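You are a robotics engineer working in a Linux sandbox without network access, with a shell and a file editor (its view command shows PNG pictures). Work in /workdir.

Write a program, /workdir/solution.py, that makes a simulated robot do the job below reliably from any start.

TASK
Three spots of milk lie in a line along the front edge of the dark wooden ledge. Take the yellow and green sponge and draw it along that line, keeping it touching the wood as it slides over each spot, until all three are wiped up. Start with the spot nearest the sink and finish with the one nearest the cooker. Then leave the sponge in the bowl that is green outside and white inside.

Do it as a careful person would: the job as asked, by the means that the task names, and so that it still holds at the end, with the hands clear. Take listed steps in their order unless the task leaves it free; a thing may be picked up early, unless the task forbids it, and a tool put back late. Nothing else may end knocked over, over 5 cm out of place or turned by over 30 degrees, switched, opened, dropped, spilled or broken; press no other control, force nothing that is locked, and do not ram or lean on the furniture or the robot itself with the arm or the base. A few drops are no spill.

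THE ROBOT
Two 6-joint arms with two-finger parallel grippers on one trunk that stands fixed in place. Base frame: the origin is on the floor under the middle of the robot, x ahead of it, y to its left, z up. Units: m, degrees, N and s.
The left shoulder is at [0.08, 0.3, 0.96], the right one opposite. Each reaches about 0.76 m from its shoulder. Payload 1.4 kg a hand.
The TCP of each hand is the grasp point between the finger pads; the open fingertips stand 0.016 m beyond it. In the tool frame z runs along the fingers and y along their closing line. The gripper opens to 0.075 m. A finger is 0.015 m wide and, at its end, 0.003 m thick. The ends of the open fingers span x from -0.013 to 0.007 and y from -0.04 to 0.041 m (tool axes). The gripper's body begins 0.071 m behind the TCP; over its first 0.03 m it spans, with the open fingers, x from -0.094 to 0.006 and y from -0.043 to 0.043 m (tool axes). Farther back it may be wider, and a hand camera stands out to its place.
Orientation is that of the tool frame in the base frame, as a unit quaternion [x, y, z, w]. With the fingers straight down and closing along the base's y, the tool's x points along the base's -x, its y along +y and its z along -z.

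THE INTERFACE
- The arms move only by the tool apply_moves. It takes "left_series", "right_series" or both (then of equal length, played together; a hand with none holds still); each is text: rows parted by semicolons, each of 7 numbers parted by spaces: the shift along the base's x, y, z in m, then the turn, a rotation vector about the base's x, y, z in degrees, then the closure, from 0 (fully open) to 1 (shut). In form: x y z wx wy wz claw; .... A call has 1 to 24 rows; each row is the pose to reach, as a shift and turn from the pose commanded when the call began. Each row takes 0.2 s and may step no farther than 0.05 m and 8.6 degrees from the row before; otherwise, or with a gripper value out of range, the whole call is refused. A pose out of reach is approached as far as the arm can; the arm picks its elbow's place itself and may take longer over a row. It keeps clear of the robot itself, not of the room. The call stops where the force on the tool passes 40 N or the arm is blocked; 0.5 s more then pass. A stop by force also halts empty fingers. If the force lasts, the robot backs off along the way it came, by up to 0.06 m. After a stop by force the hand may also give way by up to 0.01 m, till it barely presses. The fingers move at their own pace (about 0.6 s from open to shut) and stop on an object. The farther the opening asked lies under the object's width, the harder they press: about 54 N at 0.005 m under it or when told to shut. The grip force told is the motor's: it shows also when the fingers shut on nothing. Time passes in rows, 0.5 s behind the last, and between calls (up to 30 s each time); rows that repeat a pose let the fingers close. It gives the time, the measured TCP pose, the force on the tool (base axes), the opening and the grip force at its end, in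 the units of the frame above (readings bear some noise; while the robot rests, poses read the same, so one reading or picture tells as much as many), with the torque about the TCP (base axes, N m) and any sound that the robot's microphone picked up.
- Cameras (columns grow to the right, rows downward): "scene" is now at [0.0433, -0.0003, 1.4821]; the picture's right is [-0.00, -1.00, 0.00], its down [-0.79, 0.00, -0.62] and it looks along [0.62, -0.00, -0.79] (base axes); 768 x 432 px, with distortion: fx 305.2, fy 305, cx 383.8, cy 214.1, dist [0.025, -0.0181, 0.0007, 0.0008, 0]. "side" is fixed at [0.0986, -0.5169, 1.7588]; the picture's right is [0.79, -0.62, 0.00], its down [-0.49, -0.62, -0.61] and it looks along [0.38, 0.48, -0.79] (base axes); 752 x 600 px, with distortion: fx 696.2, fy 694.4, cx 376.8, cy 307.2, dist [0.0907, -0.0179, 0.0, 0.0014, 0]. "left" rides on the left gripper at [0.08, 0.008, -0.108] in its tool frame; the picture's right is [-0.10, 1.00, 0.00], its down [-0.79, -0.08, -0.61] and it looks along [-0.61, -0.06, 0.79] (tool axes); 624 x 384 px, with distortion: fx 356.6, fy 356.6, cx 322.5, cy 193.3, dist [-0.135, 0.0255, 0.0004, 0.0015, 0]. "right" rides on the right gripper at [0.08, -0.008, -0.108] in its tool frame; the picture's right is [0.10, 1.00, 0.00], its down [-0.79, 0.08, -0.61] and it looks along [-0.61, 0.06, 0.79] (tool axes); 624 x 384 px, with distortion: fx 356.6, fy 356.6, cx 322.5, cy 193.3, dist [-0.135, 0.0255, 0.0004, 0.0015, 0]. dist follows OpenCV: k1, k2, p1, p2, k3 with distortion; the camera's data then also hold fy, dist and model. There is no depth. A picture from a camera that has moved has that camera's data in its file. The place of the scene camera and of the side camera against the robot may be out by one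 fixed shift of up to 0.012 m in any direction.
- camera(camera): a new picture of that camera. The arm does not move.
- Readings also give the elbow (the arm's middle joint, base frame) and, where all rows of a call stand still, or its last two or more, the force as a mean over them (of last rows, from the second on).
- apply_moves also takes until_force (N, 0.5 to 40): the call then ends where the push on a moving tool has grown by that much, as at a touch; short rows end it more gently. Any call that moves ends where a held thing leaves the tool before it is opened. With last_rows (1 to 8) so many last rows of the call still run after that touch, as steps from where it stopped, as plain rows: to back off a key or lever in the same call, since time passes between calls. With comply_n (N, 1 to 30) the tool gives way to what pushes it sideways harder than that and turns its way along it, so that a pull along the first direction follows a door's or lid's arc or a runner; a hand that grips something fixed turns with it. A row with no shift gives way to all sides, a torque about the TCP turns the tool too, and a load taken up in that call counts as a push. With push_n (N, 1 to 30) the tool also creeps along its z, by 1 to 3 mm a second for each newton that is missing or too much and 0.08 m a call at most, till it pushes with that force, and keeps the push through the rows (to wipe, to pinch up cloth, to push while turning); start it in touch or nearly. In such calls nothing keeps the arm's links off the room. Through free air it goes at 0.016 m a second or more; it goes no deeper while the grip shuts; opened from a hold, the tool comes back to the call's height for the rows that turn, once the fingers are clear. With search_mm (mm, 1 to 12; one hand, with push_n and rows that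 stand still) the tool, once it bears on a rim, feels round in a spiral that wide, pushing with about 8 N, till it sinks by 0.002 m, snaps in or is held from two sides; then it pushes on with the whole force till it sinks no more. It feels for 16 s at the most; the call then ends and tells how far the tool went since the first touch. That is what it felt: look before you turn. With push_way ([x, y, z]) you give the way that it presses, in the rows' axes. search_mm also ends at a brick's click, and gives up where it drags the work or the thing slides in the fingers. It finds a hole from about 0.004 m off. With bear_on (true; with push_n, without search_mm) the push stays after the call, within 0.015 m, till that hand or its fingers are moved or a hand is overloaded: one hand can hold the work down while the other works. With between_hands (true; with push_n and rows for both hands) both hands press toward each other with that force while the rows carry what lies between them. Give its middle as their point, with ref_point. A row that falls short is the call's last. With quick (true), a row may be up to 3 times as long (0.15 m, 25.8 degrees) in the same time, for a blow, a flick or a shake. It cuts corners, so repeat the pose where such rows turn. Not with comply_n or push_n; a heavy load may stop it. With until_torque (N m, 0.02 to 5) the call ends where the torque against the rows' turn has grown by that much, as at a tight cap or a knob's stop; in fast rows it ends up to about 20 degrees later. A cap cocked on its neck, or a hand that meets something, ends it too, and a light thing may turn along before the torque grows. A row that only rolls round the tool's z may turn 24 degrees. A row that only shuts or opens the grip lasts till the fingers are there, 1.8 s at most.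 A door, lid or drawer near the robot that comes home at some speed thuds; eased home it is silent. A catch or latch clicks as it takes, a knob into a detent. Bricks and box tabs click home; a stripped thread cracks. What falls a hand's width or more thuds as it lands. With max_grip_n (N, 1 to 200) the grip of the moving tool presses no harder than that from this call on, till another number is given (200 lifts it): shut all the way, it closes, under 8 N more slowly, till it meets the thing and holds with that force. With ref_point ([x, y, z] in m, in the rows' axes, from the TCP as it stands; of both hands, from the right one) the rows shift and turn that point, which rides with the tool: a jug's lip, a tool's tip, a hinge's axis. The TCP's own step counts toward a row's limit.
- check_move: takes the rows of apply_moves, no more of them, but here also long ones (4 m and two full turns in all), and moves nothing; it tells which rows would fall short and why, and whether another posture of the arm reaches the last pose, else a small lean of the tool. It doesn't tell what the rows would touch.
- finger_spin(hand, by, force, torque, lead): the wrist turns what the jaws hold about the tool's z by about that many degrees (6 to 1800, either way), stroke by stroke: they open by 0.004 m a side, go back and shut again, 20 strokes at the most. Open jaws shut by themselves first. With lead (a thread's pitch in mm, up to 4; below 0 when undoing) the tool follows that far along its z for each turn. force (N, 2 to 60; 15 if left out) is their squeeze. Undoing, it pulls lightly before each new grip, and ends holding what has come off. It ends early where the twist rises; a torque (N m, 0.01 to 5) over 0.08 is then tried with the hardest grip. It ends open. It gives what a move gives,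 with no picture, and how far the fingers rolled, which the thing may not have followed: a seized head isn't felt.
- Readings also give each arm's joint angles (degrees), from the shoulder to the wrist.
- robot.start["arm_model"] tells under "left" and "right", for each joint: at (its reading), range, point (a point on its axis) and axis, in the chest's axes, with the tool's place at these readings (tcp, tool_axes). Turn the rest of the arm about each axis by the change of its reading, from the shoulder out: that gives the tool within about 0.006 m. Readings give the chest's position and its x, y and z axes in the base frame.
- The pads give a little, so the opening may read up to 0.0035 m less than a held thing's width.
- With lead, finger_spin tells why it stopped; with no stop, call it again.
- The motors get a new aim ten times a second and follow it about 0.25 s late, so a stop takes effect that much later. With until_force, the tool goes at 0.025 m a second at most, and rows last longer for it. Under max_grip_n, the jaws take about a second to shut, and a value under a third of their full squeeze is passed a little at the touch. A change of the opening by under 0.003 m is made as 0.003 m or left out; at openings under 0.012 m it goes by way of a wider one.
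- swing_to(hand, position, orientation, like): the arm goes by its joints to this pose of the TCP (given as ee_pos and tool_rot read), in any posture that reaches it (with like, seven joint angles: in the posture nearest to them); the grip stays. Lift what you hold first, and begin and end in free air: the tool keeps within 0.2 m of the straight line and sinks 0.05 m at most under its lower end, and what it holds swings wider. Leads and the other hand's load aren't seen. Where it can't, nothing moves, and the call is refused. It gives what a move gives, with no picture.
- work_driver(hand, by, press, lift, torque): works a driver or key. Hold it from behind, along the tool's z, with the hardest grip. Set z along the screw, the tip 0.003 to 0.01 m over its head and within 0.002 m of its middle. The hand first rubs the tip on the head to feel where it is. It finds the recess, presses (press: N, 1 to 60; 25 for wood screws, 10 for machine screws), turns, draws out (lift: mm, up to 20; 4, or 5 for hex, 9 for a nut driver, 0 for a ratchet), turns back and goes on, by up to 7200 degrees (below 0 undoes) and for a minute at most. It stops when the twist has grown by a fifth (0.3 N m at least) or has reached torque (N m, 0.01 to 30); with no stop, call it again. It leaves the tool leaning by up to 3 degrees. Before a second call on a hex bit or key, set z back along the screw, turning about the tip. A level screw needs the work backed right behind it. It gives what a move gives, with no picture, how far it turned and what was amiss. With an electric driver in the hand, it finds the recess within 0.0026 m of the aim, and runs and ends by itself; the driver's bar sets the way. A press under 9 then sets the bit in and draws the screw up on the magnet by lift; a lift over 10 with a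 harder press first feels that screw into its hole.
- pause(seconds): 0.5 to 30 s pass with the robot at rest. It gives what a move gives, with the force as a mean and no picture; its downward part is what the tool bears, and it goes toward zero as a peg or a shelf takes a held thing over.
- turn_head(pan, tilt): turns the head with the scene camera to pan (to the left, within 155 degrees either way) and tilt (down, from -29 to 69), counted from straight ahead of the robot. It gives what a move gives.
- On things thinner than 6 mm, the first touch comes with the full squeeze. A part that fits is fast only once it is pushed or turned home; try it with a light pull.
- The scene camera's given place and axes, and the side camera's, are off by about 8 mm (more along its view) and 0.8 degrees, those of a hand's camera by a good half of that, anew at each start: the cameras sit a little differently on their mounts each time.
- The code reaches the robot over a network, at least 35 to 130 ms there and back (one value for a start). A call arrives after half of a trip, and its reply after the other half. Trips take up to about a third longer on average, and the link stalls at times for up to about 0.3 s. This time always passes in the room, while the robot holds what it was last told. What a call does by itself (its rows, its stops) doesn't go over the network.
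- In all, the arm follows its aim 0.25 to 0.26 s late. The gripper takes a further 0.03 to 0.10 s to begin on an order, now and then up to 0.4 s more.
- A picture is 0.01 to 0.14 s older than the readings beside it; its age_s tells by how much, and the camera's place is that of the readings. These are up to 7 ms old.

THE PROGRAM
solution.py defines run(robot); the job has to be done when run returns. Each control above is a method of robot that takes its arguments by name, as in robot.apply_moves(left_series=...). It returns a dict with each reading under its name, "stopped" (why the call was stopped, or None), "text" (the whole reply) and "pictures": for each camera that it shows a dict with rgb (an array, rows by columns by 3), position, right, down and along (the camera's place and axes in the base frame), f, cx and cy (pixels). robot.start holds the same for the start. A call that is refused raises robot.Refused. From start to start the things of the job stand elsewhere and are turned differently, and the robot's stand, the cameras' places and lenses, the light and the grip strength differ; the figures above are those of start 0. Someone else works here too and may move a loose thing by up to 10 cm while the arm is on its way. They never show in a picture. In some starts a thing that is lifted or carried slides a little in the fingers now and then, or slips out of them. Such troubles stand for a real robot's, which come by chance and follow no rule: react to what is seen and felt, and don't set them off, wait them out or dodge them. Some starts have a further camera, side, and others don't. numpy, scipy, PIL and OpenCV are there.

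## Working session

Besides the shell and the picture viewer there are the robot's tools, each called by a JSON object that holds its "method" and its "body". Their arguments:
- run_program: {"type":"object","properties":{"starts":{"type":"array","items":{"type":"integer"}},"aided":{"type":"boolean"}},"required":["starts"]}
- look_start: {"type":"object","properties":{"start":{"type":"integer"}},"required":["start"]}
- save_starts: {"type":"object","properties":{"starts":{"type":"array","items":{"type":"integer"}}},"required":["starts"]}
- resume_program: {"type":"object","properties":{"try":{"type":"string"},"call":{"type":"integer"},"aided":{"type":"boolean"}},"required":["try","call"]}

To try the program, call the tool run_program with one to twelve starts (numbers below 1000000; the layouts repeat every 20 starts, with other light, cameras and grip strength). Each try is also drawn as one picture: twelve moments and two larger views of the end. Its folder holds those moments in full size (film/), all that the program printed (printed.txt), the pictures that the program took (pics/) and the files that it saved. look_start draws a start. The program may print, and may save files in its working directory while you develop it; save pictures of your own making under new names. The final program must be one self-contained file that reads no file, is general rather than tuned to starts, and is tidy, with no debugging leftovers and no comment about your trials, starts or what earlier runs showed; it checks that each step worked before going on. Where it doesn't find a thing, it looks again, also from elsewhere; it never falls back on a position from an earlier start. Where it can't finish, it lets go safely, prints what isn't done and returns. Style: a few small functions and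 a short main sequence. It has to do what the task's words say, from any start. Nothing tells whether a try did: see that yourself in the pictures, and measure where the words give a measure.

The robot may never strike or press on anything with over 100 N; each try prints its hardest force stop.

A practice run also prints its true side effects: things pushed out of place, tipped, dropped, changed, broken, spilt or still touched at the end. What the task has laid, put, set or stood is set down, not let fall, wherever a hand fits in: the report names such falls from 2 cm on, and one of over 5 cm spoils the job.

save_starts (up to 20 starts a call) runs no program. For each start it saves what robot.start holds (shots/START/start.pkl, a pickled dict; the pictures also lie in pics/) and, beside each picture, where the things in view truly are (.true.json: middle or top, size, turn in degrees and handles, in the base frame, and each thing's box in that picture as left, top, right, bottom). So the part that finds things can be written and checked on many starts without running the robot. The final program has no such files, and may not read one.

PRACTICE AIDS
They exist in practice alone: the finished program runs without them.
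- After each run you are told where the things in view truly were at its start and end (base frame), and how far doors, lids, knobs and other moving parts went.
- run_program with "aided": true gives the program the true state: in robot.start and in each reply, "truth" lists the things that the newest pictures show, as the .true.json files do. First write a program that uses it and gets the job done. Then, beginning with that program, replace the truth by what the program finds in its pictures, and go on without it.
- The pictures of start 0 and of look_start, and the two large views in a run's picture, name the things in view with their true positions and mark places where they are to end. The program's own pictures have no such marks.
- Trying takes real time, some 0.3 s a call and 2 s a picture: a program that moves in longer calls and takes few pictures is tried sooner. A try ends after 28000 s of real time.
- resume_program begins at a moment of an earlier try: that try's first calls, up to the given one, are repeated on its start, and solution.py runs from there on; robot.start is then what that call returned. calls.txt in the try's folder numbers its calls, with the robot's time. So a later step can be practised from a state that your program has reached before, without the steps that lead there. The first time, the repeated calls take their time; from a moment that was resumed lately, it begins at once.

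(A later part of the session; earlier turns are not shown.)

View /workdir/dev/v.png

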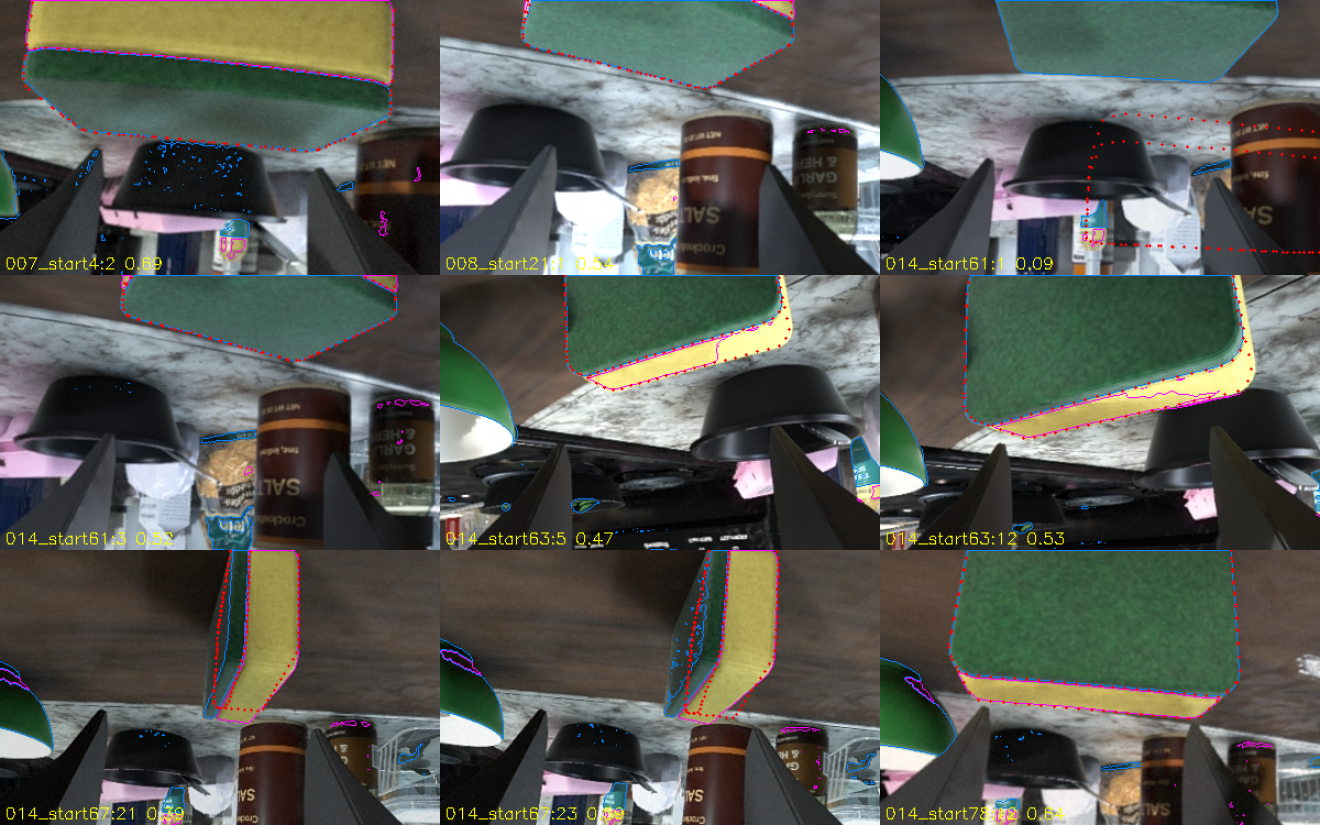

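```bash
cd /workdir/dev; wc -l p*.py; cat p1_vision.py
```

```text
  358 p1_vision.py
  187 p2_arm.py
  145 p3_plan.py
  243 p4_job.py
  131 p9_dev.py
 1064 total
"""Wipe three spots of milk off the ledge with the sponge, then leave the sponge in the green bowl.

The left arm wipes and the right arm serves the bowl; the sponge changes hands by being laid on the
ledge. The head camera finds the things, and each hand's own camera guides its fingers round the sponge.
"""
import itertools
import math
from collections import namedtuple

import cv2
import numpy as np
from scipy.optimize import least_squares
from scipy.spatial.transform import Rotation

LEDGE_Z = 0.91
SPONGE_SIZE = np.array([0.098, 0.066, 0.035])
PAD_Z = 0.0085           # where the green pad begins, above the sponge's middle
BOWL_RADIUS = 0.074
RIM_Z = LEDGE_Z + 0.068
JAW = 0.075
UP = np.array([0.0, 0.0, 1.0])

Pose = namedtuple("Pose", "p R")
Sponge = namedtuple("Sponge", "p yaw rest")      # p: on the ledge under its middle; rest: its roll, 0 with the pad up


class Setback(Exception):
    """A step did not work; the job goes on from a fresh look."""


# ---------------------------------------------------------------- geometry

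def turn(axes, *degrees):
    """Rotations about the named axes; the angles may be arrays."""
    angles = np.stack(np.broadcast_arrays(*degrees), -1)
    flat = Rotation.from_euler(axes, angles.reshape(-1, len(axes)), degrees=True).as_matrix()
    return flat.reshape(angles.shape[:-1] + (3, 3))


def rotvec(R):
    return Rotation.from_matrix(R).as_rotvec(degrees=True)


def from_rotvec(w):
    return Rotation.from_rotvec(w, degrees=True).as_matrix()


def tool(yaw, lean, roll=0.0):
    """Fingers down, leaning forward by lean, then rolled about the heading and turned to yaw."""
    return turn("ZXY", yaw, roll, -lean) * [-1, 1, -1]


def tool_angles(R):
    yaw, roll, back = Rotation.from_matrix(R * [-1, 1, -1]).as_euler("ZXY", degrees=True)
    return np.array([yaw, -back, roll])


def rotate(R, v):
    return np.einsum("...ij,...j->...i", R, v)


def moved(pose, shift):
    return Pose(pose.p + shift, pose.R)


def heading(yaw):
    return np.array([math.cos(math.radians(yaw)), math.sin(math.radians(yaw)), 0.0])


def bearing(way):
    return math.degrees(math.atan2(way[1], way[0]))


def on_ledge(point):
    return np.array([point[0], point[1], LEDGE_Z])


def flat_distance(a, b):
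    return np.linalg.norm((np.asarray(a) - b)[..., :2], axis=-1)


def combinations(*choices):
    """Every way to pick one value from each of the choices, as one row for each choice."""
    return np.array(list(itertools.product(*choices))).T


def cube(reach, count):
    return combinations(*[np.linspace(-reach, reach, count)] * 3).T


def flat_shifts(reach, count):
    return combinations(*[np.linspace(-reach, reach, count)] * 2, [0]).T


def sponge_pose(sponge):
    return Pose(sponge.p + UP * sponge_size(sponge.rest)[2] / 2, turn("ZX", sponge.yaw, sponge.rest))


def sponge_size(rest):
    """Length, width and height of the sponge as it lies."""
    return np.abs(turn("x", rest)) @ SPONGE_SIZE


# ---------------------------------------------------------------- pictures

class View:
    """A picture with its camera model; mount replaces the camera's given pose."""

    def __init__(self, picture, mount=None):
        self.rgb = picture["rgb"].astype(np.float32)
        axes = np.column_stack([picture[k] for k in ("right", "down", "along")])
        self.pose = mount or Pose(np.array(picture["position"], float), axes)
        self.focal = np.array([picture["f"], picture.get("fy", picture["f"])])
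        self.centre = np.array([picture["cx"], picture["cy"]])
        self.dist = picture.get("dist", np.zeros(5))

    def project(self, points):
        local = (points - self.pose.p) @ self.pose.R
        x, y = np.moveaxis(local[..., :2] / np.maximum(local[..., 2:], 1e-3), -1, 0)
        k1, k2, p1, p2, k3 = self.dist
        r = np.minimum(x * x + y * y, 2.5)
        gain = 1 + r * (k1 + r * (k2 + r * k3))
        bent = [x * gain + 2 * p1 * x * y + p2 * (r + 2 * x * x), y * gain + p1 * (r + 2 * y * y) + 2 * p2 * x * y]
        return np.stack(bent, -1) * self.focal + self.centre

    def sample(self, image, points, beyond=cv2.BORDER_CONSTANT):
        """The image's values at a two-dimensional array of points in space."""
        uv = self.project(points).astype(np.float32)
        return cv2.remap(image, uv[..., 0], uv[..., 1], cv2.INTER_LINEAR, borderMode=beyond)

    def colours(self, grey=None):
        """Masks of green and yellow, balanced on the grey points or else on the bright parts."""
        log = np.log(cv2.GaussianBlur(self.rgb, (0, 0), 0.8) + 6)
        tint = np.dstack([log[..., 1] - log[..., 0], log[..., 1] - log[..., 2]])
        if grey is None:
            neutral = tint[(self.rgb.max(2) < 240) & (self.rgb.mean(2) > np.percentile(self.rgb.mean(2), 70))]
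        else:
            neutral = self.sample(tint, grey[None])[0]
        over_red, over_blue = np.moveaxis(tint - np.median(neutral, axis=0), -1, 0)
        green = (over_red > 0.13) & (over_red + over_blue > 0.17)
        yellow = ~green & (over_red > -0.28) & (over_blue > np.maximum(0.25 - over_red, 0.32 + over_red))
        return green.astype(np.uint8), yellow.astype(np.uint8)


def table_grid(z, step=0.002):
    """Points at height z over the space before the robot."""
    x, y = np.meshgrid(np.arange(0.28, 0.84, step), np.arange(-0.56, 0.62, step), indexing="ij")
    return np.dstack([x, y, np.full(x.shape, z)])


def blobs(mask):
    count, labels, stats, _ = cv2.connectedComponentsWithStats(mask.astype(np.uint8))
    return [labels == i for i in range(1, count) if stats[i, cv2.CC_STAT_AREA] > 20]


def finger_edges():
    """Points on the edges of the open fingers, and the edges' directions, in the tool frame."""
    outer = [(6, 3.1, 14), (6, 4.8, 4), (6, 6.2, -4), (6, 8, -12), (6, 15.8, -30), (6, 23.3, -49), (6, 24.1, -57)]
    inner = [(-9.2, 0, 13), (-21.1, 0, 0), (-29.3, 0, -15), (-37.3, 0, -30), (-49.4, 0, -45)]
    root, tip = [(6, 3, -59.5), (6, 21, -59.5)], [(6, 0, 16), (6, 3, 16)]
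    points, ways = [], []
    for (line, count), side in itertools.product(((outer, 5), (inner, 7), (root, 10), (tip, 4)), (1, -1)):
        line = (np.array(line) / 1000 + [0, JAW / 2, 0]) * [1, side, 1]
        for a, b in zip(line, line[1:]):
            points += [a + (b - a) * (k + 0.5) / count for k in range(count)]
            ways += [(b - a) / np.linalg.norm(b - a)] * count
    return np.array(points), np.array(ways)


def fit_mount(view):
    """The hand camera's true pose in the tool frame, from where it sees the open fingers."""
    points, ways = finger_edges()
    along = view.project(points + 0.001 * ways) - view.project(points)
    tx, ty = (along / np.linalg.norm(along, axis=1, keepdims=True)).T[..., None]
    shift = np.zeros(3)
    for blur, reach, count in ((2.0, 0.016, 21), (1.2, 0.0018, 7), (1.2, 0.0006, 7)):
        r, g, b = cv2.split(cv2.GaussianBlur(np.log(view.rgb + 12), (0, 0), blur))
        image = np.dstack([(r + g + b) / 3, 2 * (r - b), 2 * (r - g)]) * blur / 8
        shifts = shift + cube(reach, count)
        gx, gy = (view.sample(cv2.Sobel(image, -1, *d), points - shifts[:, None]) for d in ((1, 0), (0, 1)))
        edge = np.maximum(np.linalg.norm(gx * ty - gy * tx, axis=2) - np.linalg.norm(gx * tx + gy * ty, axis=2), 0)
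        shift = shifts[(edge / (edge + 0.05)).mean(1).argmax()]
    return Pose(view.pose.p + shift, view.pose.R)


def sponge_slab(low, high):
    """Surface points of the sponge between two heights, in its own frame."""
    corner, edge = 0.008, 0.003
    angle = np.radians(np.arange(7.5, 360, 15))
    way = np.column_stack([np.cos(angle), np.sin(angle)])
    rings = []
    for z in (low, low + edge / 3, low + edge, high - edge, high - edge / 3, high):
        inset = edge - math.sqrt(max(edge ** 2 - max(abs(z) - SPONGE_SIZE[2] / 2 + edge, 0) ** 2, 0))
        ring = np.sign(way) * (SPONGE_SIZE[:2] / 2 - corner) + way * (corner - inset)
        rings.append(np.column_stack([ring, np.full(len(ring), z)]))
    return np.vstack(rings)


class SpongeFit:
    """Lays the sponge's outline, and that of its layer nearer the camera, on the picture's colours."""

    def __init__(self, view, grey=None):
        green, yellow = view.colours(grey)
        count, labels = cv2.connectedComponents(cv2.dilate(green | yellow, np.ones((5, 5), np.uint8)))
        green &= (np.bincount(labels[yellow > 0], minlength=count) > 15)[labels]       # only green next to yellow
        half = SPONGE_SIZE[2] / 2
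        self.view, self.mask = view, cv2.morphologyEx(green | yellow, cv2.MORPH_CLOSE, np.ones((3, 3), np.uint8))
        self.whole = sponge_slab(-half, half), self.signed_distance(self.mask)
        self.pad = sponge_slab(PAD_Z, half), self.signed_distance(green)
        self.foam = sponge_slab(-half, PAD_Z), self.signed_distance(yellow)

    @staticmethod
    def signed_distance(mask):
        """Pixels to the mask's border; where the picture's edge cuts the mask, that edge counts as border."""
        mask = np.pad(mask[1:-1, 1:-1], 1)
        inside, outside = (cv2.distanceTransform(m, cv2.DIST_L2, 5) for m in (mask, 1 - mask))
        return cv2.GaussianBlur(np.where(mask > 0, 0.5 - inside, outside - 0.5), (0, 0), 0.7)

    def outlines(self, pose):
        layer = self.pad if (self.view.pose.p - pose.p) @ pose.R[:, 2] > PAD_Z else self.foam
        for points, distance in (self.whole, layer):
            uv = self.view.project(points @ pose.R.T + pose.p)
            hull = cv2.convexHull(uv.astype(np.float32), returnPoints=False).ravel()
            hull = np.r_[hull, hull[0]]
            way = np.r_[0, np.cumsum(np.linalg.norm(np.diff(uv[hull], axis=0), axis=1))]
            marks = np.linspace(0, way[-1], 70, endpoint=False)
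            yield np.column_stack([np.interp(marks, way, c) for c in points[hull].T]), distance

    def misfit(self, outlines, R, places):
        """Pixels from each outline point to its colour's border, for each of the places."""
        return np.hstack([self.view.sample(d, o @ R.T + places[:, None], cv2.BORDER_REPLICATE) for o, d in outlines])

    def mismatch(self, pose, shifts):
        """The size of the misfit for each shift of the pose, and four pixels more outside the picture."""
        outlines, places = list(self.outlines(pose)), pose.p + shifts
        points = np.vstack([outline for outline, _ in outlines]) @ pose.R.T + places[:, None]
        outside = 1 - self.view.sample(np.ones_like(self.mask), points)
        return np.abs(self.misfit(outlines, pose.R, places)) + 4 * outside

    def search(self, guesses, shifts, blur):
        """The best of the guessed poses, each tried with all shifts."""
        costs = np.array([np.minimum(self.mismatch(pose, shifts), blur).mean(1) for pose in guesses])
        guess, shift = np.unravel_index(costs.argmin(), costs.shape)
        return moved(guesses[guess], shifts[shift])

    def refine(self, guess, shift_spread, turn_spread, pixels):
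        """The fitted pose, and the share of its outline that lies on the borders."""
        spread, x = np.r_[shift_spread, turn_spread], np.zeros(6)

        def posed(x):
            return Pose(guess.p + x[:3] * spread[:3], from_rotvec(x[3:] * spread[3:]) @ guess.R)

        def residuals(x, outlines, scale):
            pose = posed(x)
            e = self.misfit(outlines, pose.R, pose.p[None])[0] / scale
            return np.r_[e / np.sqrt(1 + e * e), 0.7 * x]

        def slopes(x, *args):
            return np.column_stack([(residuals(x + d, *args) - residuals(x - d, *args)) / 0.06 for d in 0.03 * np.eye(6)])

        for scale in (4 * pixels, 2 * pixels, pixels):
            outlines = list(self.outlines(posed(x)))
            x = least_squares(residuals, x, slopes, args=(outlines, scale), max_nfev=15).x
        return posed(x), np.mean(self.mismatch(posed(x), np.zeros((1, 3))) < 1.5 * pixels)


def find_sponge(view, bowl):
    """The sponge as it lies on the ledge, on whichever side, or None."""
    fit, grid = SpongeFit(view), table_grid(LEDGE_Z + 0.025)
    green, yellow = (view.sample(mask, grid) > 0 for mask in view.colours())
    shifts = flat_shifts(0.016, 9)
    best, best_share = None, 0.65
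    for blob in blobs(view.sample(fit.mask, grid) & (flat_distance(grid, bowl) > BOWL_RADIUS + 0.008)):
        if not 600 < blob.sum() < 5000 or (blob & yellow).sum() < 40 or (blob & green).sum() < 40:
            continue
        place, green_share = on_ledge(grid[blob].mean(0)), green[blob].mean()
        for rest in (0 if green_share > 0.4 else 180, 90):
            guesses = [sponge_pose(Sponge(place, yaw, rest)) for yaw in range(0, 360 if rest == 90 else 180, 10)]
            pose, share = fit.refine(fit.search(guesses, shifts, 4), [0.02, 0.02, 1e-4], [0.1, 0.1, 15], 1.5)
            if share > best_share:
                best, best_share = Sponge(on_ledge(pose.p), bearing(pose.R[:, 0]), rest), share
    return best


def track_sponge(view, pose):
    """How far sideways of this pose the held sponge is, by the foam and pad at its near end; None if hidden."""
    across, up = combinations(np.linspace(-1.4, 1.4, 15), np.linspace(-1.75, 1.75, 8))
    inside, beside = np.maximum(np.abs(across), np.abs(up)) < 0.95, np.abs(across) > 1.1
    top = np.column_stack([0.007 * up - 0.04, 0.031 * across, np.full(len(up), 0.014)])
    end = np.column_stack([np.full(len(up), -SPONGE_SIZE[0] / 2), 0.031 * across, 0.013 * up - 0.0045])
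    shifts = flat_shifts(0.05, 51)
    green, yellow = (view.sample(mask.astype(np.float32), pose.p + face @ pose.R.T + shifts[:, None])
                     for mask, face in zip(view.colours(), (top, end)))
    foam = yellow[:, inside].mean(1) - yellow[:, ~inside].mean(1)
    score = foam + green[:, inside].mean(1) - green[:, beside].mean(1)
    best = score > score.max() - 0.02
    return shifts[best].mean(0) if foam[best].max() > 0.4 else None


def rearranged(before, now, place):
    """Whether green or yellow shows near the place where the earlier picture had none."""
    grid = table_grid(LEDGE_Z + 0.02)
    old, new = (view.sample(np.maximum(*view.colours()), grid) for view in (before, now))
    fresh = cv2.erode(new, np.ones((3, 3), np.uint8)) > cv2.dilate(old, np.ones((5, 5), np.uint8))
    return fresh[flat_distance(grid, place) < 0.12].sum() > 30


def find_bowl(view):
    """The middle of the bowl's rim, a circle with white within and green below it, or None."""
    grid = table_grid(RIM_Z)
    green = view.colours()[0]
    light = np.log(view.rgb.min(2) + 10)
    white = ((view.rgb.min(2) > 0.75 * view.rgb.max(2)) & (view.rgb.min(2) > 60)).astype(np.float32)
    near = cv2.dilate(view.sample(green, grid), np.ones((41, 41), np.uint8), iterations=2) > 0
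    centres = grid[::2, ::2][near[::2, ::2]][:32000]
    ways = np.array([heading(a) for a in range(0, 360, 6)])
    for _ in range(2):
        if not len(centres):
            return None
        inner, outer = (centres[:, None] + ways * (BOWL_RADIUS + d) for d in (-0.004, 0.004))
        step = np.clip(view.sample(light, inner) - view.sample(light, outer), 0, 0.5) * 2 * view.sample(white, inner)
        crescent = (step * view.sample(green.astype(np.float32), outer)).mean(1)
        score = step.mean(1) + 2 * crescent
        best = score.argmax()
        centre, centres = centres[best], centres[best] + flat_shifts(0.004, 9)
    return centre if crescent[best] > 0.06 and score[best] > 0.45 else None


def sponge_in_bowl(view, bowl):
    grid = table_grid(RIM_Z)
    green, yellow = view.colours()
    return (view.sample(green | yellow, grid)[flat_distance(grid, bowl) < BOWL_RADIUS - 0.006] > 0).mean() > 0.2


def find_milk(view):
    """White patches with darker wood all round them, as arrays of their points, the leftmost first."""
    grid = table_grid(LEDGE_Z)
    top = view.sample(view.rgb, grid)
    pale = top.min(2)
    ground = cv2.medianBlur(pale.astype(np.uint8), 61).astype(np.float32)
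    patches = []
    for blob in blobs((pale > 1.4 * ground + 12) & (pale > 0.7 * top.max(2))):
        inner, outer = (cv2.dilate(blob.astype(np.uint8), np.ones((k, k), np.uint8)) > 0 for k in (7, 21))
        around = np.percentile(pale[outer & ~inner], 90)
        if around < 0.66 * np.median(pale[blob]) and np.ptp(grid[blob], axis=0).max() < 0.1:
            patches.append(grid[blob])
    return sorted(patches, key=lambda patch: -patch[:, 1].mean())


def find_spots(view):
    """The middles of the three spots in a line, from the sink on the left to the cooker, or None."""
    def unevenness(line):
        return flat_distance(line[1], line.mean(0))

    middles = [(patch.min(0) + patch.max(0)) / 2 for patch in find_milk(view) if len(patch) > 200]
    lines = [line for line in map(np.array, itertools.combinations(middles, 3))
             if np.ptp(line[:, 0]) < 0.06 and np.ptp(line[:, 1]) < 0.4 and unevenness(line) < 0.02]
    return min(lines, key=unevenness, default=None)
```

```bash
cd /workdir/dev; cat p2_arm.py; cat p3_plan.py
```

```text
# ---------------------------------------------------------------- the arms

# Balls (x, y, z, radius) in the tool frame that cover the open hand: first its fingertips, last its camera.
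HAND = np.array([(x, side * y, z, r) for x, y, z, r in [
    (0.007, 0.040, 0.016, 0), (-0.013, 0.040, 0.016, 0), (0.006, 0.046, -0.012, 0), (0.006, 0.054, -0.03, 0),
    (0.006, 0.062, -0.05, 0), (0.006, 0.062, -0.07, 0), (-0.035, 0.045, -0.02, 0), (-0.06, 0.055, -0.05, 0),
    (-0.094, 0.062, -0.075, 0), (0.04, 0, -0.12, 0.01), (0.092, 0.008, -0.124, 0.018)] for side in (1, -1)])
FINGER_GREY = np.array([(0.006, y, z) for y in (-0.048, -0.044, 0.044, 0.048) for z in np.linspace(-0.05, -0.03, 8)])


def bowl_gap(points, bowl, hollow=False):
    """How far the points are from the bowl, taken as a half ball."""
    out, up = flat_distance(points, bowl), points[..., 2] - RIM_Z
    wall = np.hypot(out, up) - BOWL_RADIUS
    if hollow:
        return np.where(up > 0, np.hypot(out - BOWL_RADIUS, up), np.abs(wall))
    return np.where(up > 0, np.hypot(np.maximum(out - BOWL_RADIUS, 0), up), wall)


class Arm:
    """One arm. Poses are given as the head camera sees the room; offset and twist lead from there to the readings."""

    def __init__(self, robot, side):
        self.robot, self.side, self.reply = robot, side, robot.start
        self.offset, self.twist = np.zeros(3), np.eye(3)
        self.aim, self.claw = self.reading, 0.0
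        self.held, self.first_force = None, 0.0
        self.learn_links(robot.start["arm_model"][side], np.array(robot.start["chest position"]))
        picture = robot.start["pictures"].get(side) or self.picture()
        given, hand = View(picture).pose, self.reading
        self.mount = fit_mount(View(picture, Pose(hand.R.T @ (given.p - hand.p), hand.R.T @ given.R)))
        self.home = Pose(np.array([0.25, 0.48, 1.02]), tool(30, 20)) if side == "left" else \
            Pose(np.array([0.27, -0.40, 1.02]), tool(-10, 20))

    def learn_links(self, model, chest):
        point, swing_axis = np.array(model["point"]) + chest, np.array(model["axis"][5])
        hand = Pose(np.array(model["tcp"]) + chest, np.array(model["tool_axes"]).T)
        wrist = point[5] + swing_axis * ((point[6] - point[5]) @ swing_axis)
        self.base, self.shoulder = np.r_[point[0, :2], point[1, 2]], flat_distance(point[0], point[1])
        self.links = np.linalg.norm([point[3] - point[1], point[4] - point[3], wrist - point[4]], axis=1)
        self.wrist = hand.R.T @ (wrist - hand.p)
        at, limits = (np.array(model[key])[[1, 3, 4, 5, 6]] for key in ("at", "range"))
        self.limits = limits + (self.joints(hand)[0] - at)[:, None]

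    def joints(self, pose):
        """Angles of the five joints beyond the first, and how much the arm lacks of full stretch."""
        upper, fore, last = self.links
        wrist = pose.p + rotate(pose.R, self.wrist) - self.base
        far = np.hypot(wrist[..., 0], wrist[..., 1])
        out, x, z = wrist * [1, 1, 0] / far[..., None], pose.R[..., 0], pose.R[..., 2]
        pitch = np.arctan2((z * out).sum(-1), -z[..., 2])
        swing = np.arcsin(np.clip((z * np.cross(UP, out)).sum(-1), -1, 1))
        roll = np.arccos(np.clip(-(x * out).sum(-1) * np.cos(pitch) - x[..., 2] * np.sin(pitch), -1, 1))
        r, h = far - self.shoulder - last * np.sin(pitch), wrist[..., 2] + last * np.cos(pitch)
        bend = np.arccos(np.clip((r * r + h * h - upper ** 2 - fore ** 2) / (2 * upper * fore), -1, 1))
        lift = np.arctan2(r, h) - np.arctan2(fore * np.sin(bend), upper + fore * np.cos(bend))
        angles = np.stack(np.broadcast_arrays(lift, bend, np.pi - pitch - lift - bend, swing, roll), -1)
        return np.degrees(angles), upper + fore - np.hypot(r, h)

    def inward(self, point):
        way = (self.base - point) * [1, 1, 0]
        return way / np.linalg.norm(way, axis=-1, keepdims=True)

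    def room(self, pose, bowl, hollow=False, floor=None):
        """What these poses have to spare, in metres, of reach and of clearance; below zero they won't do."""
        angles, slack = self.joints(self.as_read(pose))
        spare = np.minimum(angles - self.limits[:, 0], self.limits[:, 1] - angles).min(-1) - 3
        points = pose.p[..., None, :] + HAND[:, :3] @ np.swapaxes(pose.R, -1, -2)
        heights = points[..., 2] - HAND[:, 3]
        clear = heights[..., -2:].min(-1) - LEDGE_Z - 0.008 if floor is None else heights.min(-1) - floor
        if bowl is not None:
            clear = np.minimum(clear, (bowl_gap(points, bowl, hollow) - HAND[:, 3]).min(-1))
        return np.minimum(np.minimum(slack - 0.005, spare * 0.002), clear)

    @property
    def reading(self):
        return Pose(np.array(self.reply[self.side + "_ee_pos"]),
                    Rotation.from_quat(self.reply[self.side + "_tool_rot"]).as_matrix())

    @property
    def pose(self):
        return Pose(self.reading.p - self.offset, self.twist @ self.reading.R)

    @property
    def lag(self):
        return self.reading.p - self.aim.p

    @property
    def grip_force(self):
        return self.reply[self.side + "_gripper_force"]

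    @property
    def gripping(self):
        return self.grip_force > 2 and self.reply[self.side + "_gripper_width"] > 0.008

    @property
    def firm(self):
        """The foam pushes back less once the sponge has slid towards the fingertips."""
        return self.grip_force > 0.6 * self.first_force

    def as_read(self, pose):
        return Pose(pose.p + self.offset, self.twist.T @ pose.R)

    def picture(self):
        return self.robot.camera(camera=self.side)["pictures"][self.side]

    def play(self, poses, patience=4):
        """Sends readings' poses as rows; a stop or a lost sponge is a setback."""
        part, rest = poses[:22], poses[22:]
        rows = [np.r_[pose.p - self.aim.p, rotvec(pose.R @ self.aim.R.T), self.claw] for pose in part]
        series = "; ".join(" ".join(f"{value:.5f}" for value in row) for row in rows)
        self.reply = self.robot.apply_moves(**{self.side + "_series": series})
        stopped = self.reply["stopped"]
        self.aim = self.reading if stopped else part[-1]
        if self.held and not self.gripping:
            self.held = None
            raise Setback("the sponge slipped out of the fingers")
        if stopped:
            if "left the tool" not in stopped or not patience:       # foam that gives way can pass for leaving
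                raise Setback(stopped)
            at = np.argmin([np.linalg.norm(pose.p - self.aim.p) for pose in part])
            rest, patience = between(self.aim, part[at], 0.02) + poses[at + 1:], patience - 1
        if rest:
            self.play(rest, patience)

    def move(self, *goals, step=0.03):
        self.play(through([self.aim] + [self.as_read(goal) for goal in goals], step))

    def settle(self, goal, step=0.015):
        """Moves to the goal and makes up for what the soft joints leave it short by."""
        self.move(goal, step=step)
        goal = self.as_read(goal)
        for _ in range(3):
            miss = goal.p - self.reading.p
            if np.linalg.norm(miss) < 0.0025 or np.linalg.norm(self.aim.p + miss - goal.p) > 0.02:
                break
            self.play([moved(self.aim, 0.85 * miss)] * 2)

    def travel(self, goal, bowl, floor):
        """Moves to the goal by the shortest way that is within reach and clear of the bowl and the floor height."""
        start = self.pose
        if np.linalg.norm(self.lag) > 0.016 or np.linalg.norm(rotvec(self.aim.R.T @ self.reading.R)) > 5:
            self.aim = self.reading

        def detours(pose):
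            return [[]] + [[moved(pose, UP * up + self.inward(pose.p) * back)]
                           for up, back in ((0.03, 0.04), (0, 0.08), (0.05, 0.1), (0.03, 0.16))]

        def merit(way):
            poses = Pose(*map(np.array, zip(*through([start] + way, 0.015))))
            room = self.room(poses, bowl, floor=floor)
            if self.held and bowl is not None:
                room = np.minimum(room, bowl_gap(held_corners(poses, self.held), bowl).min(-1))
            return -np.maximum(0.015 - room, 0).sum() - 0.002 * len(room)

        self.move(*max((a + b + [goal] for a in detours(start) for b in detours(goal)), key=merit))

    def set_jaws(self, width):
        self.claw = 1 - width / JAW
        self.play([self.aim])

    def sight(self, sponge, reach):
        """Sees the sponge with the hand camera, and so learns where the hand truly is."""
        lying, hand = sponge_pose(sponge), self.pose
        fit = SpongeFit(View(self.picture(), self.mount), FINGER_GREY)
        guess = Pose(hand.R.T @ (lying.p - hand.p), self.reading.R.T @ lying.R)
        seen, share = fit.refine(fit.search([guess], cube(reach, 19), 15), [0.02] * 3, [4] * 3, 1.5)
        R = lying.R @ seen.R.T
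        offset, twist = self.reading.p - lying.p + R @ seen.p, R @ self.reading.R.T
        if share < 0.5 or np.linalg.norm(rotvec(twist)) > 11 or np.linalg.norm(offset) > 0.055:
            self.offset, self.twist = np.zeros(3), np.eye(3)
            raise Setback("the sponge does not lie where it was seen")
        self.offset, self.twist = offset, twist


def between(a, b, step):
    """Poses from a (left out) to b, close enough to be rows."""
    first, last = tool_angles(a.R), tool_angles(b.R)
    count = max(1, math.ceil(np.linalg.norm(b.p - a.p) / step), math.ceil(np.abs(last - first).sum() / 7))
    shares = np.arange(1, count + 1)[:, None] / count
    return [Pose(*pair) for pair in zip(a.p + (b.p - a.p) * shares, tool(*(first + (last - first) * shares).T))]


def through(corners, step):
    return [pose for a, b in zip(corners, corners[1:]) for pose in between(a, b, step)]


# ---------------------------------------------------------------- choosing grips and places

LIFT = 0.03
Grip = namedtuple("Grip", "p R ready cost")      # the tool's pose against the lying sponge; arrays hold many
Held = namedtuple("Held", "grip sponge")         # with the sponge as it lay when it was taken


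def pinches(sponge):
    """Grips across the sponge's width; from their ready places the fingers come in along their length."""
    lean, roll, back = combinations((0, 10, 18, 24, 30, 34, 38, 42, 45), (0, -5, 5), (0, 0.01, 0.02))
    R, top = tool(0, lean, roll), sponge_size(sponge.rest)[2]
    tips = 0.2 * top
    p = np.column_stack([-0.004 - back, 0 * back, tips - np.abs(roll) * 0.0003 - (R[:, 2] @ HAND[:4, :3].T).min(1)])
    cost = np.abs(roll) / 8 + back / 0.025 + np.abs(lean - 28) / 60 + np.maximum(lean - 38, 0) / 12
    return Grip(p, R, drawn_back(Pose(p, R), top - tips + 0.006).p, cost)


def presses(sponge):
    """Both fingertips on the sponge's back, best beyond its middle so that it does not roll over when dragged."""
    lean, skew, beyond = combinations((20, 30, 38, 45, 52), (0, -25, 25), (0.18, 0.09, 0, -0.2))
    R, (_, width, top) = tool(90 + skew, lean), sponge_size(sponge.rest)
    p = np.outer(beyond, [0, width, 0]) + UP * (top - 0.021) - R @ [0.007, 0, 0.016]
    return Grip(p, R, p + UP * 0.029, np.abs(lean - 30) / 60 + np.abs(skew) / 50 + 12 * (0.2 - beyond) ** 2)


def nth(grips, index):
    return Grip(*(field[index] for field in grips))


def hand_at(grip, place, yaw, pitch=0.0):
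    """The tool's pose that has the sponge over this place, its far end raised by pitch."""
    R, middle = turn("ZY", yaw, -pitch), UP * SPONGE_SIZE[2] / 2
    return Pose(place + middle + rotate(R, grip.p - middle), R @ grip.R)


def held_sponge(hand, held):
    """The pose of the held sponge's middle."""
    R = hand.R @ held.grip.R.T
    return Pose(hand.p + rotate(R, UP * sponge_size(held.sponge.rest)[2] / 2 - held.grip.p),
                R @ turn("x", held.sponge.rest))


def held_corners(hand, held):
    pose = held_sponge(hand, held)
    return pose.p[..., None, :] + cube(0.47, 2) * SPONGE_SIZE @ np.swapaxes(pose.R, -1, -2)


def poised(grip, place, yaw):
    """The tool's pose with the fingertips just over the sponge."""
    return hand_at(grip._replace(p=grip.ready), place, yaw)


def drawn_back(pose, height):
    along = pose.R[..., 2]
    return moved(pose, along / along[..., 2:] * height)


def raised(arm, pose, height=LIFT):
    return moved(pose, UP * height + arm.inward(pose.p) * 0.03)


def strain(room):
    """The cost of having little room."""
    return np.where(room < 0, np.inf, 4000 * np.maximum(0.025 - room, 0) ** 2)


def grasp_cost(arm, grips, place, yaw, bowl):
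    """The cost of taking or laying the sponge at this place and yaw."""
    grasp, ready = hand_at(grips, place, yaw), poised(grips, place, yaw)
    stages = grasp, ready, raised(arm, ready, 0.025), raised(arm, grasp)
    return grips.cost + strain(np.min([arm.room(stage, bowl) for stage in stages], axis=0))


def stroke(spots, yaw):
    """The sponge's places from before the first spot to beyond the last."""
    way = (spots[-1] - spots[0]) / np.linalg.norm(spots[-1] - spots[0])
    lead = way * (0.085 + 0.0004 * abs(yaw))
    return np.array([spots[0] - lead, *spots, spots[-1] + 0.8 * lead])


def wipe_costs(arm, grips, spots, bowl):
    """The costs of wiping with these grips, and the sponge's yaw for each row of them."""
    yaws = np.array([0, -10, -20, -30])
    rooms = [arm.room(hand_at(grips, stroke(spots, yaw)[:, None], yaw), bowl).min(0) for yaw in yaws]
    return strain(np.array(rooms)) + np.abs(yaws)[:, None] / 100, yaws


def in_bowl(grips, bowl, yaw, pitch):
    """The tool's poses with the sponge just over the rim, and with it resting in the bowl."""
    over = bowl + UP * (0.022 + 0.0007 * pitch)
    return hand_at(grips, over, yaw, pitch), hand_at(grips, bowl - UP * 0.042, yaw, pitch)


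def bowl_costs(arm, grips, bowl):
    """The costs of serving the bowl with these grips, and the sponge's yaw and pitch for each row of them."""
    ways = combinations((0, -20, 20), (0, 5, 10, 15, 20)).T + [bearing(-arm.inward(bowl)), 0]
    costs = [strain(np.min([arm.room(pose, bowl, hollow=True) for pose in in_bowl(grips, bowl, *way)], axis=0))
             + way[1] / 25 + abs(way[0] - ways[0, 0]) / 100 for way in ways]
    return np.reshape(costs, (len(ways), -1)), ways


def grasps(arm, grips, scene, use_cost=0):
    """The ways to take the sponge where it lies, from either end, each with its cost; the cheapest first."""
    sponge = scene.sponge
    ends = sponge._replace(yaw=(sponge.yaw + 180) % 360 - 180), \
        sponge._replace(yaw=sponge.yaw % 360 - 180, rest=-sponge.rest)
    costs = [grasp_cost(arm, grips, end.p, end.yaw, scene.bowl) + use_cost for end in ends]
    ways = [(cost, Held(nth(grips, i), end)) for end, row in zip(ends, costs) for i, cost in enumerate(row)]
    return sorted(ways, key=lambda way: way[0])


def handover_places(taker, use_cost, scene, origin):
    """Free places on the ledge, with yaws, and what it costs the taker to get the sponge from each."""
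    x, y, yaw = combinations(scene.spots[:, 0].mean() + np.array([-0.03, -0.01, 0.02, 0.05, 0.08]),
                             np.arange(-0.16, 0.17, 0.02), range(-60, 61, 10))
    places = np.column_stack([x, y, np.full(len(x), LEDGE_Z)])
    free = flat_distance(places, scene.bowl) > 0.15
    for spot in scene.milk:
        free &= flat_distance(places, spot) > 0.105
    places, yaw = places[free], yaw[free]
    usable = np.isfinite(use_cost)
    grips = nth(pinches(scene.sponge), usable)
    costs = grasp_cost(taker, grips, places[:, None], yaw[:, None], scene.bowl) + use_cost[usable]
    return places, yaw, costs.min(1, initial=np.inf) + 2 * flat_distance(places, origin)


def best_handover(giver, grip, offers, bowl):
    """The cheapest of these places that the giver can serve with this grip: cost, place and yaw."""
    places, yaws, costs = offers
    costs = costs + grasp_cost(giver, grip, places, yaws, bowl)
    if not np.isfinite(costs).any():
        return np.inf, None, None
    return costs.min(), places[costs.argmin()], yaws[costs.argmin()]


def best_transfer(arms, grips, scene, offers):
    """The cheapest way to bring the sponge to one of these places: cost, arm, grip, place and yaw."""
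    plans = []
    for arm in arms:
        for cost, held in grasps(arm, grips, scene)[:24]:
            lay_cost, place, yaw = best_handover(arm, held.grip, offers, scene.bowl)
            plans.append((cost - held.grip.cost + lay_cost, arm, held, place, yaw))
    return min(plans, key=lambda plan: plan[0])
```

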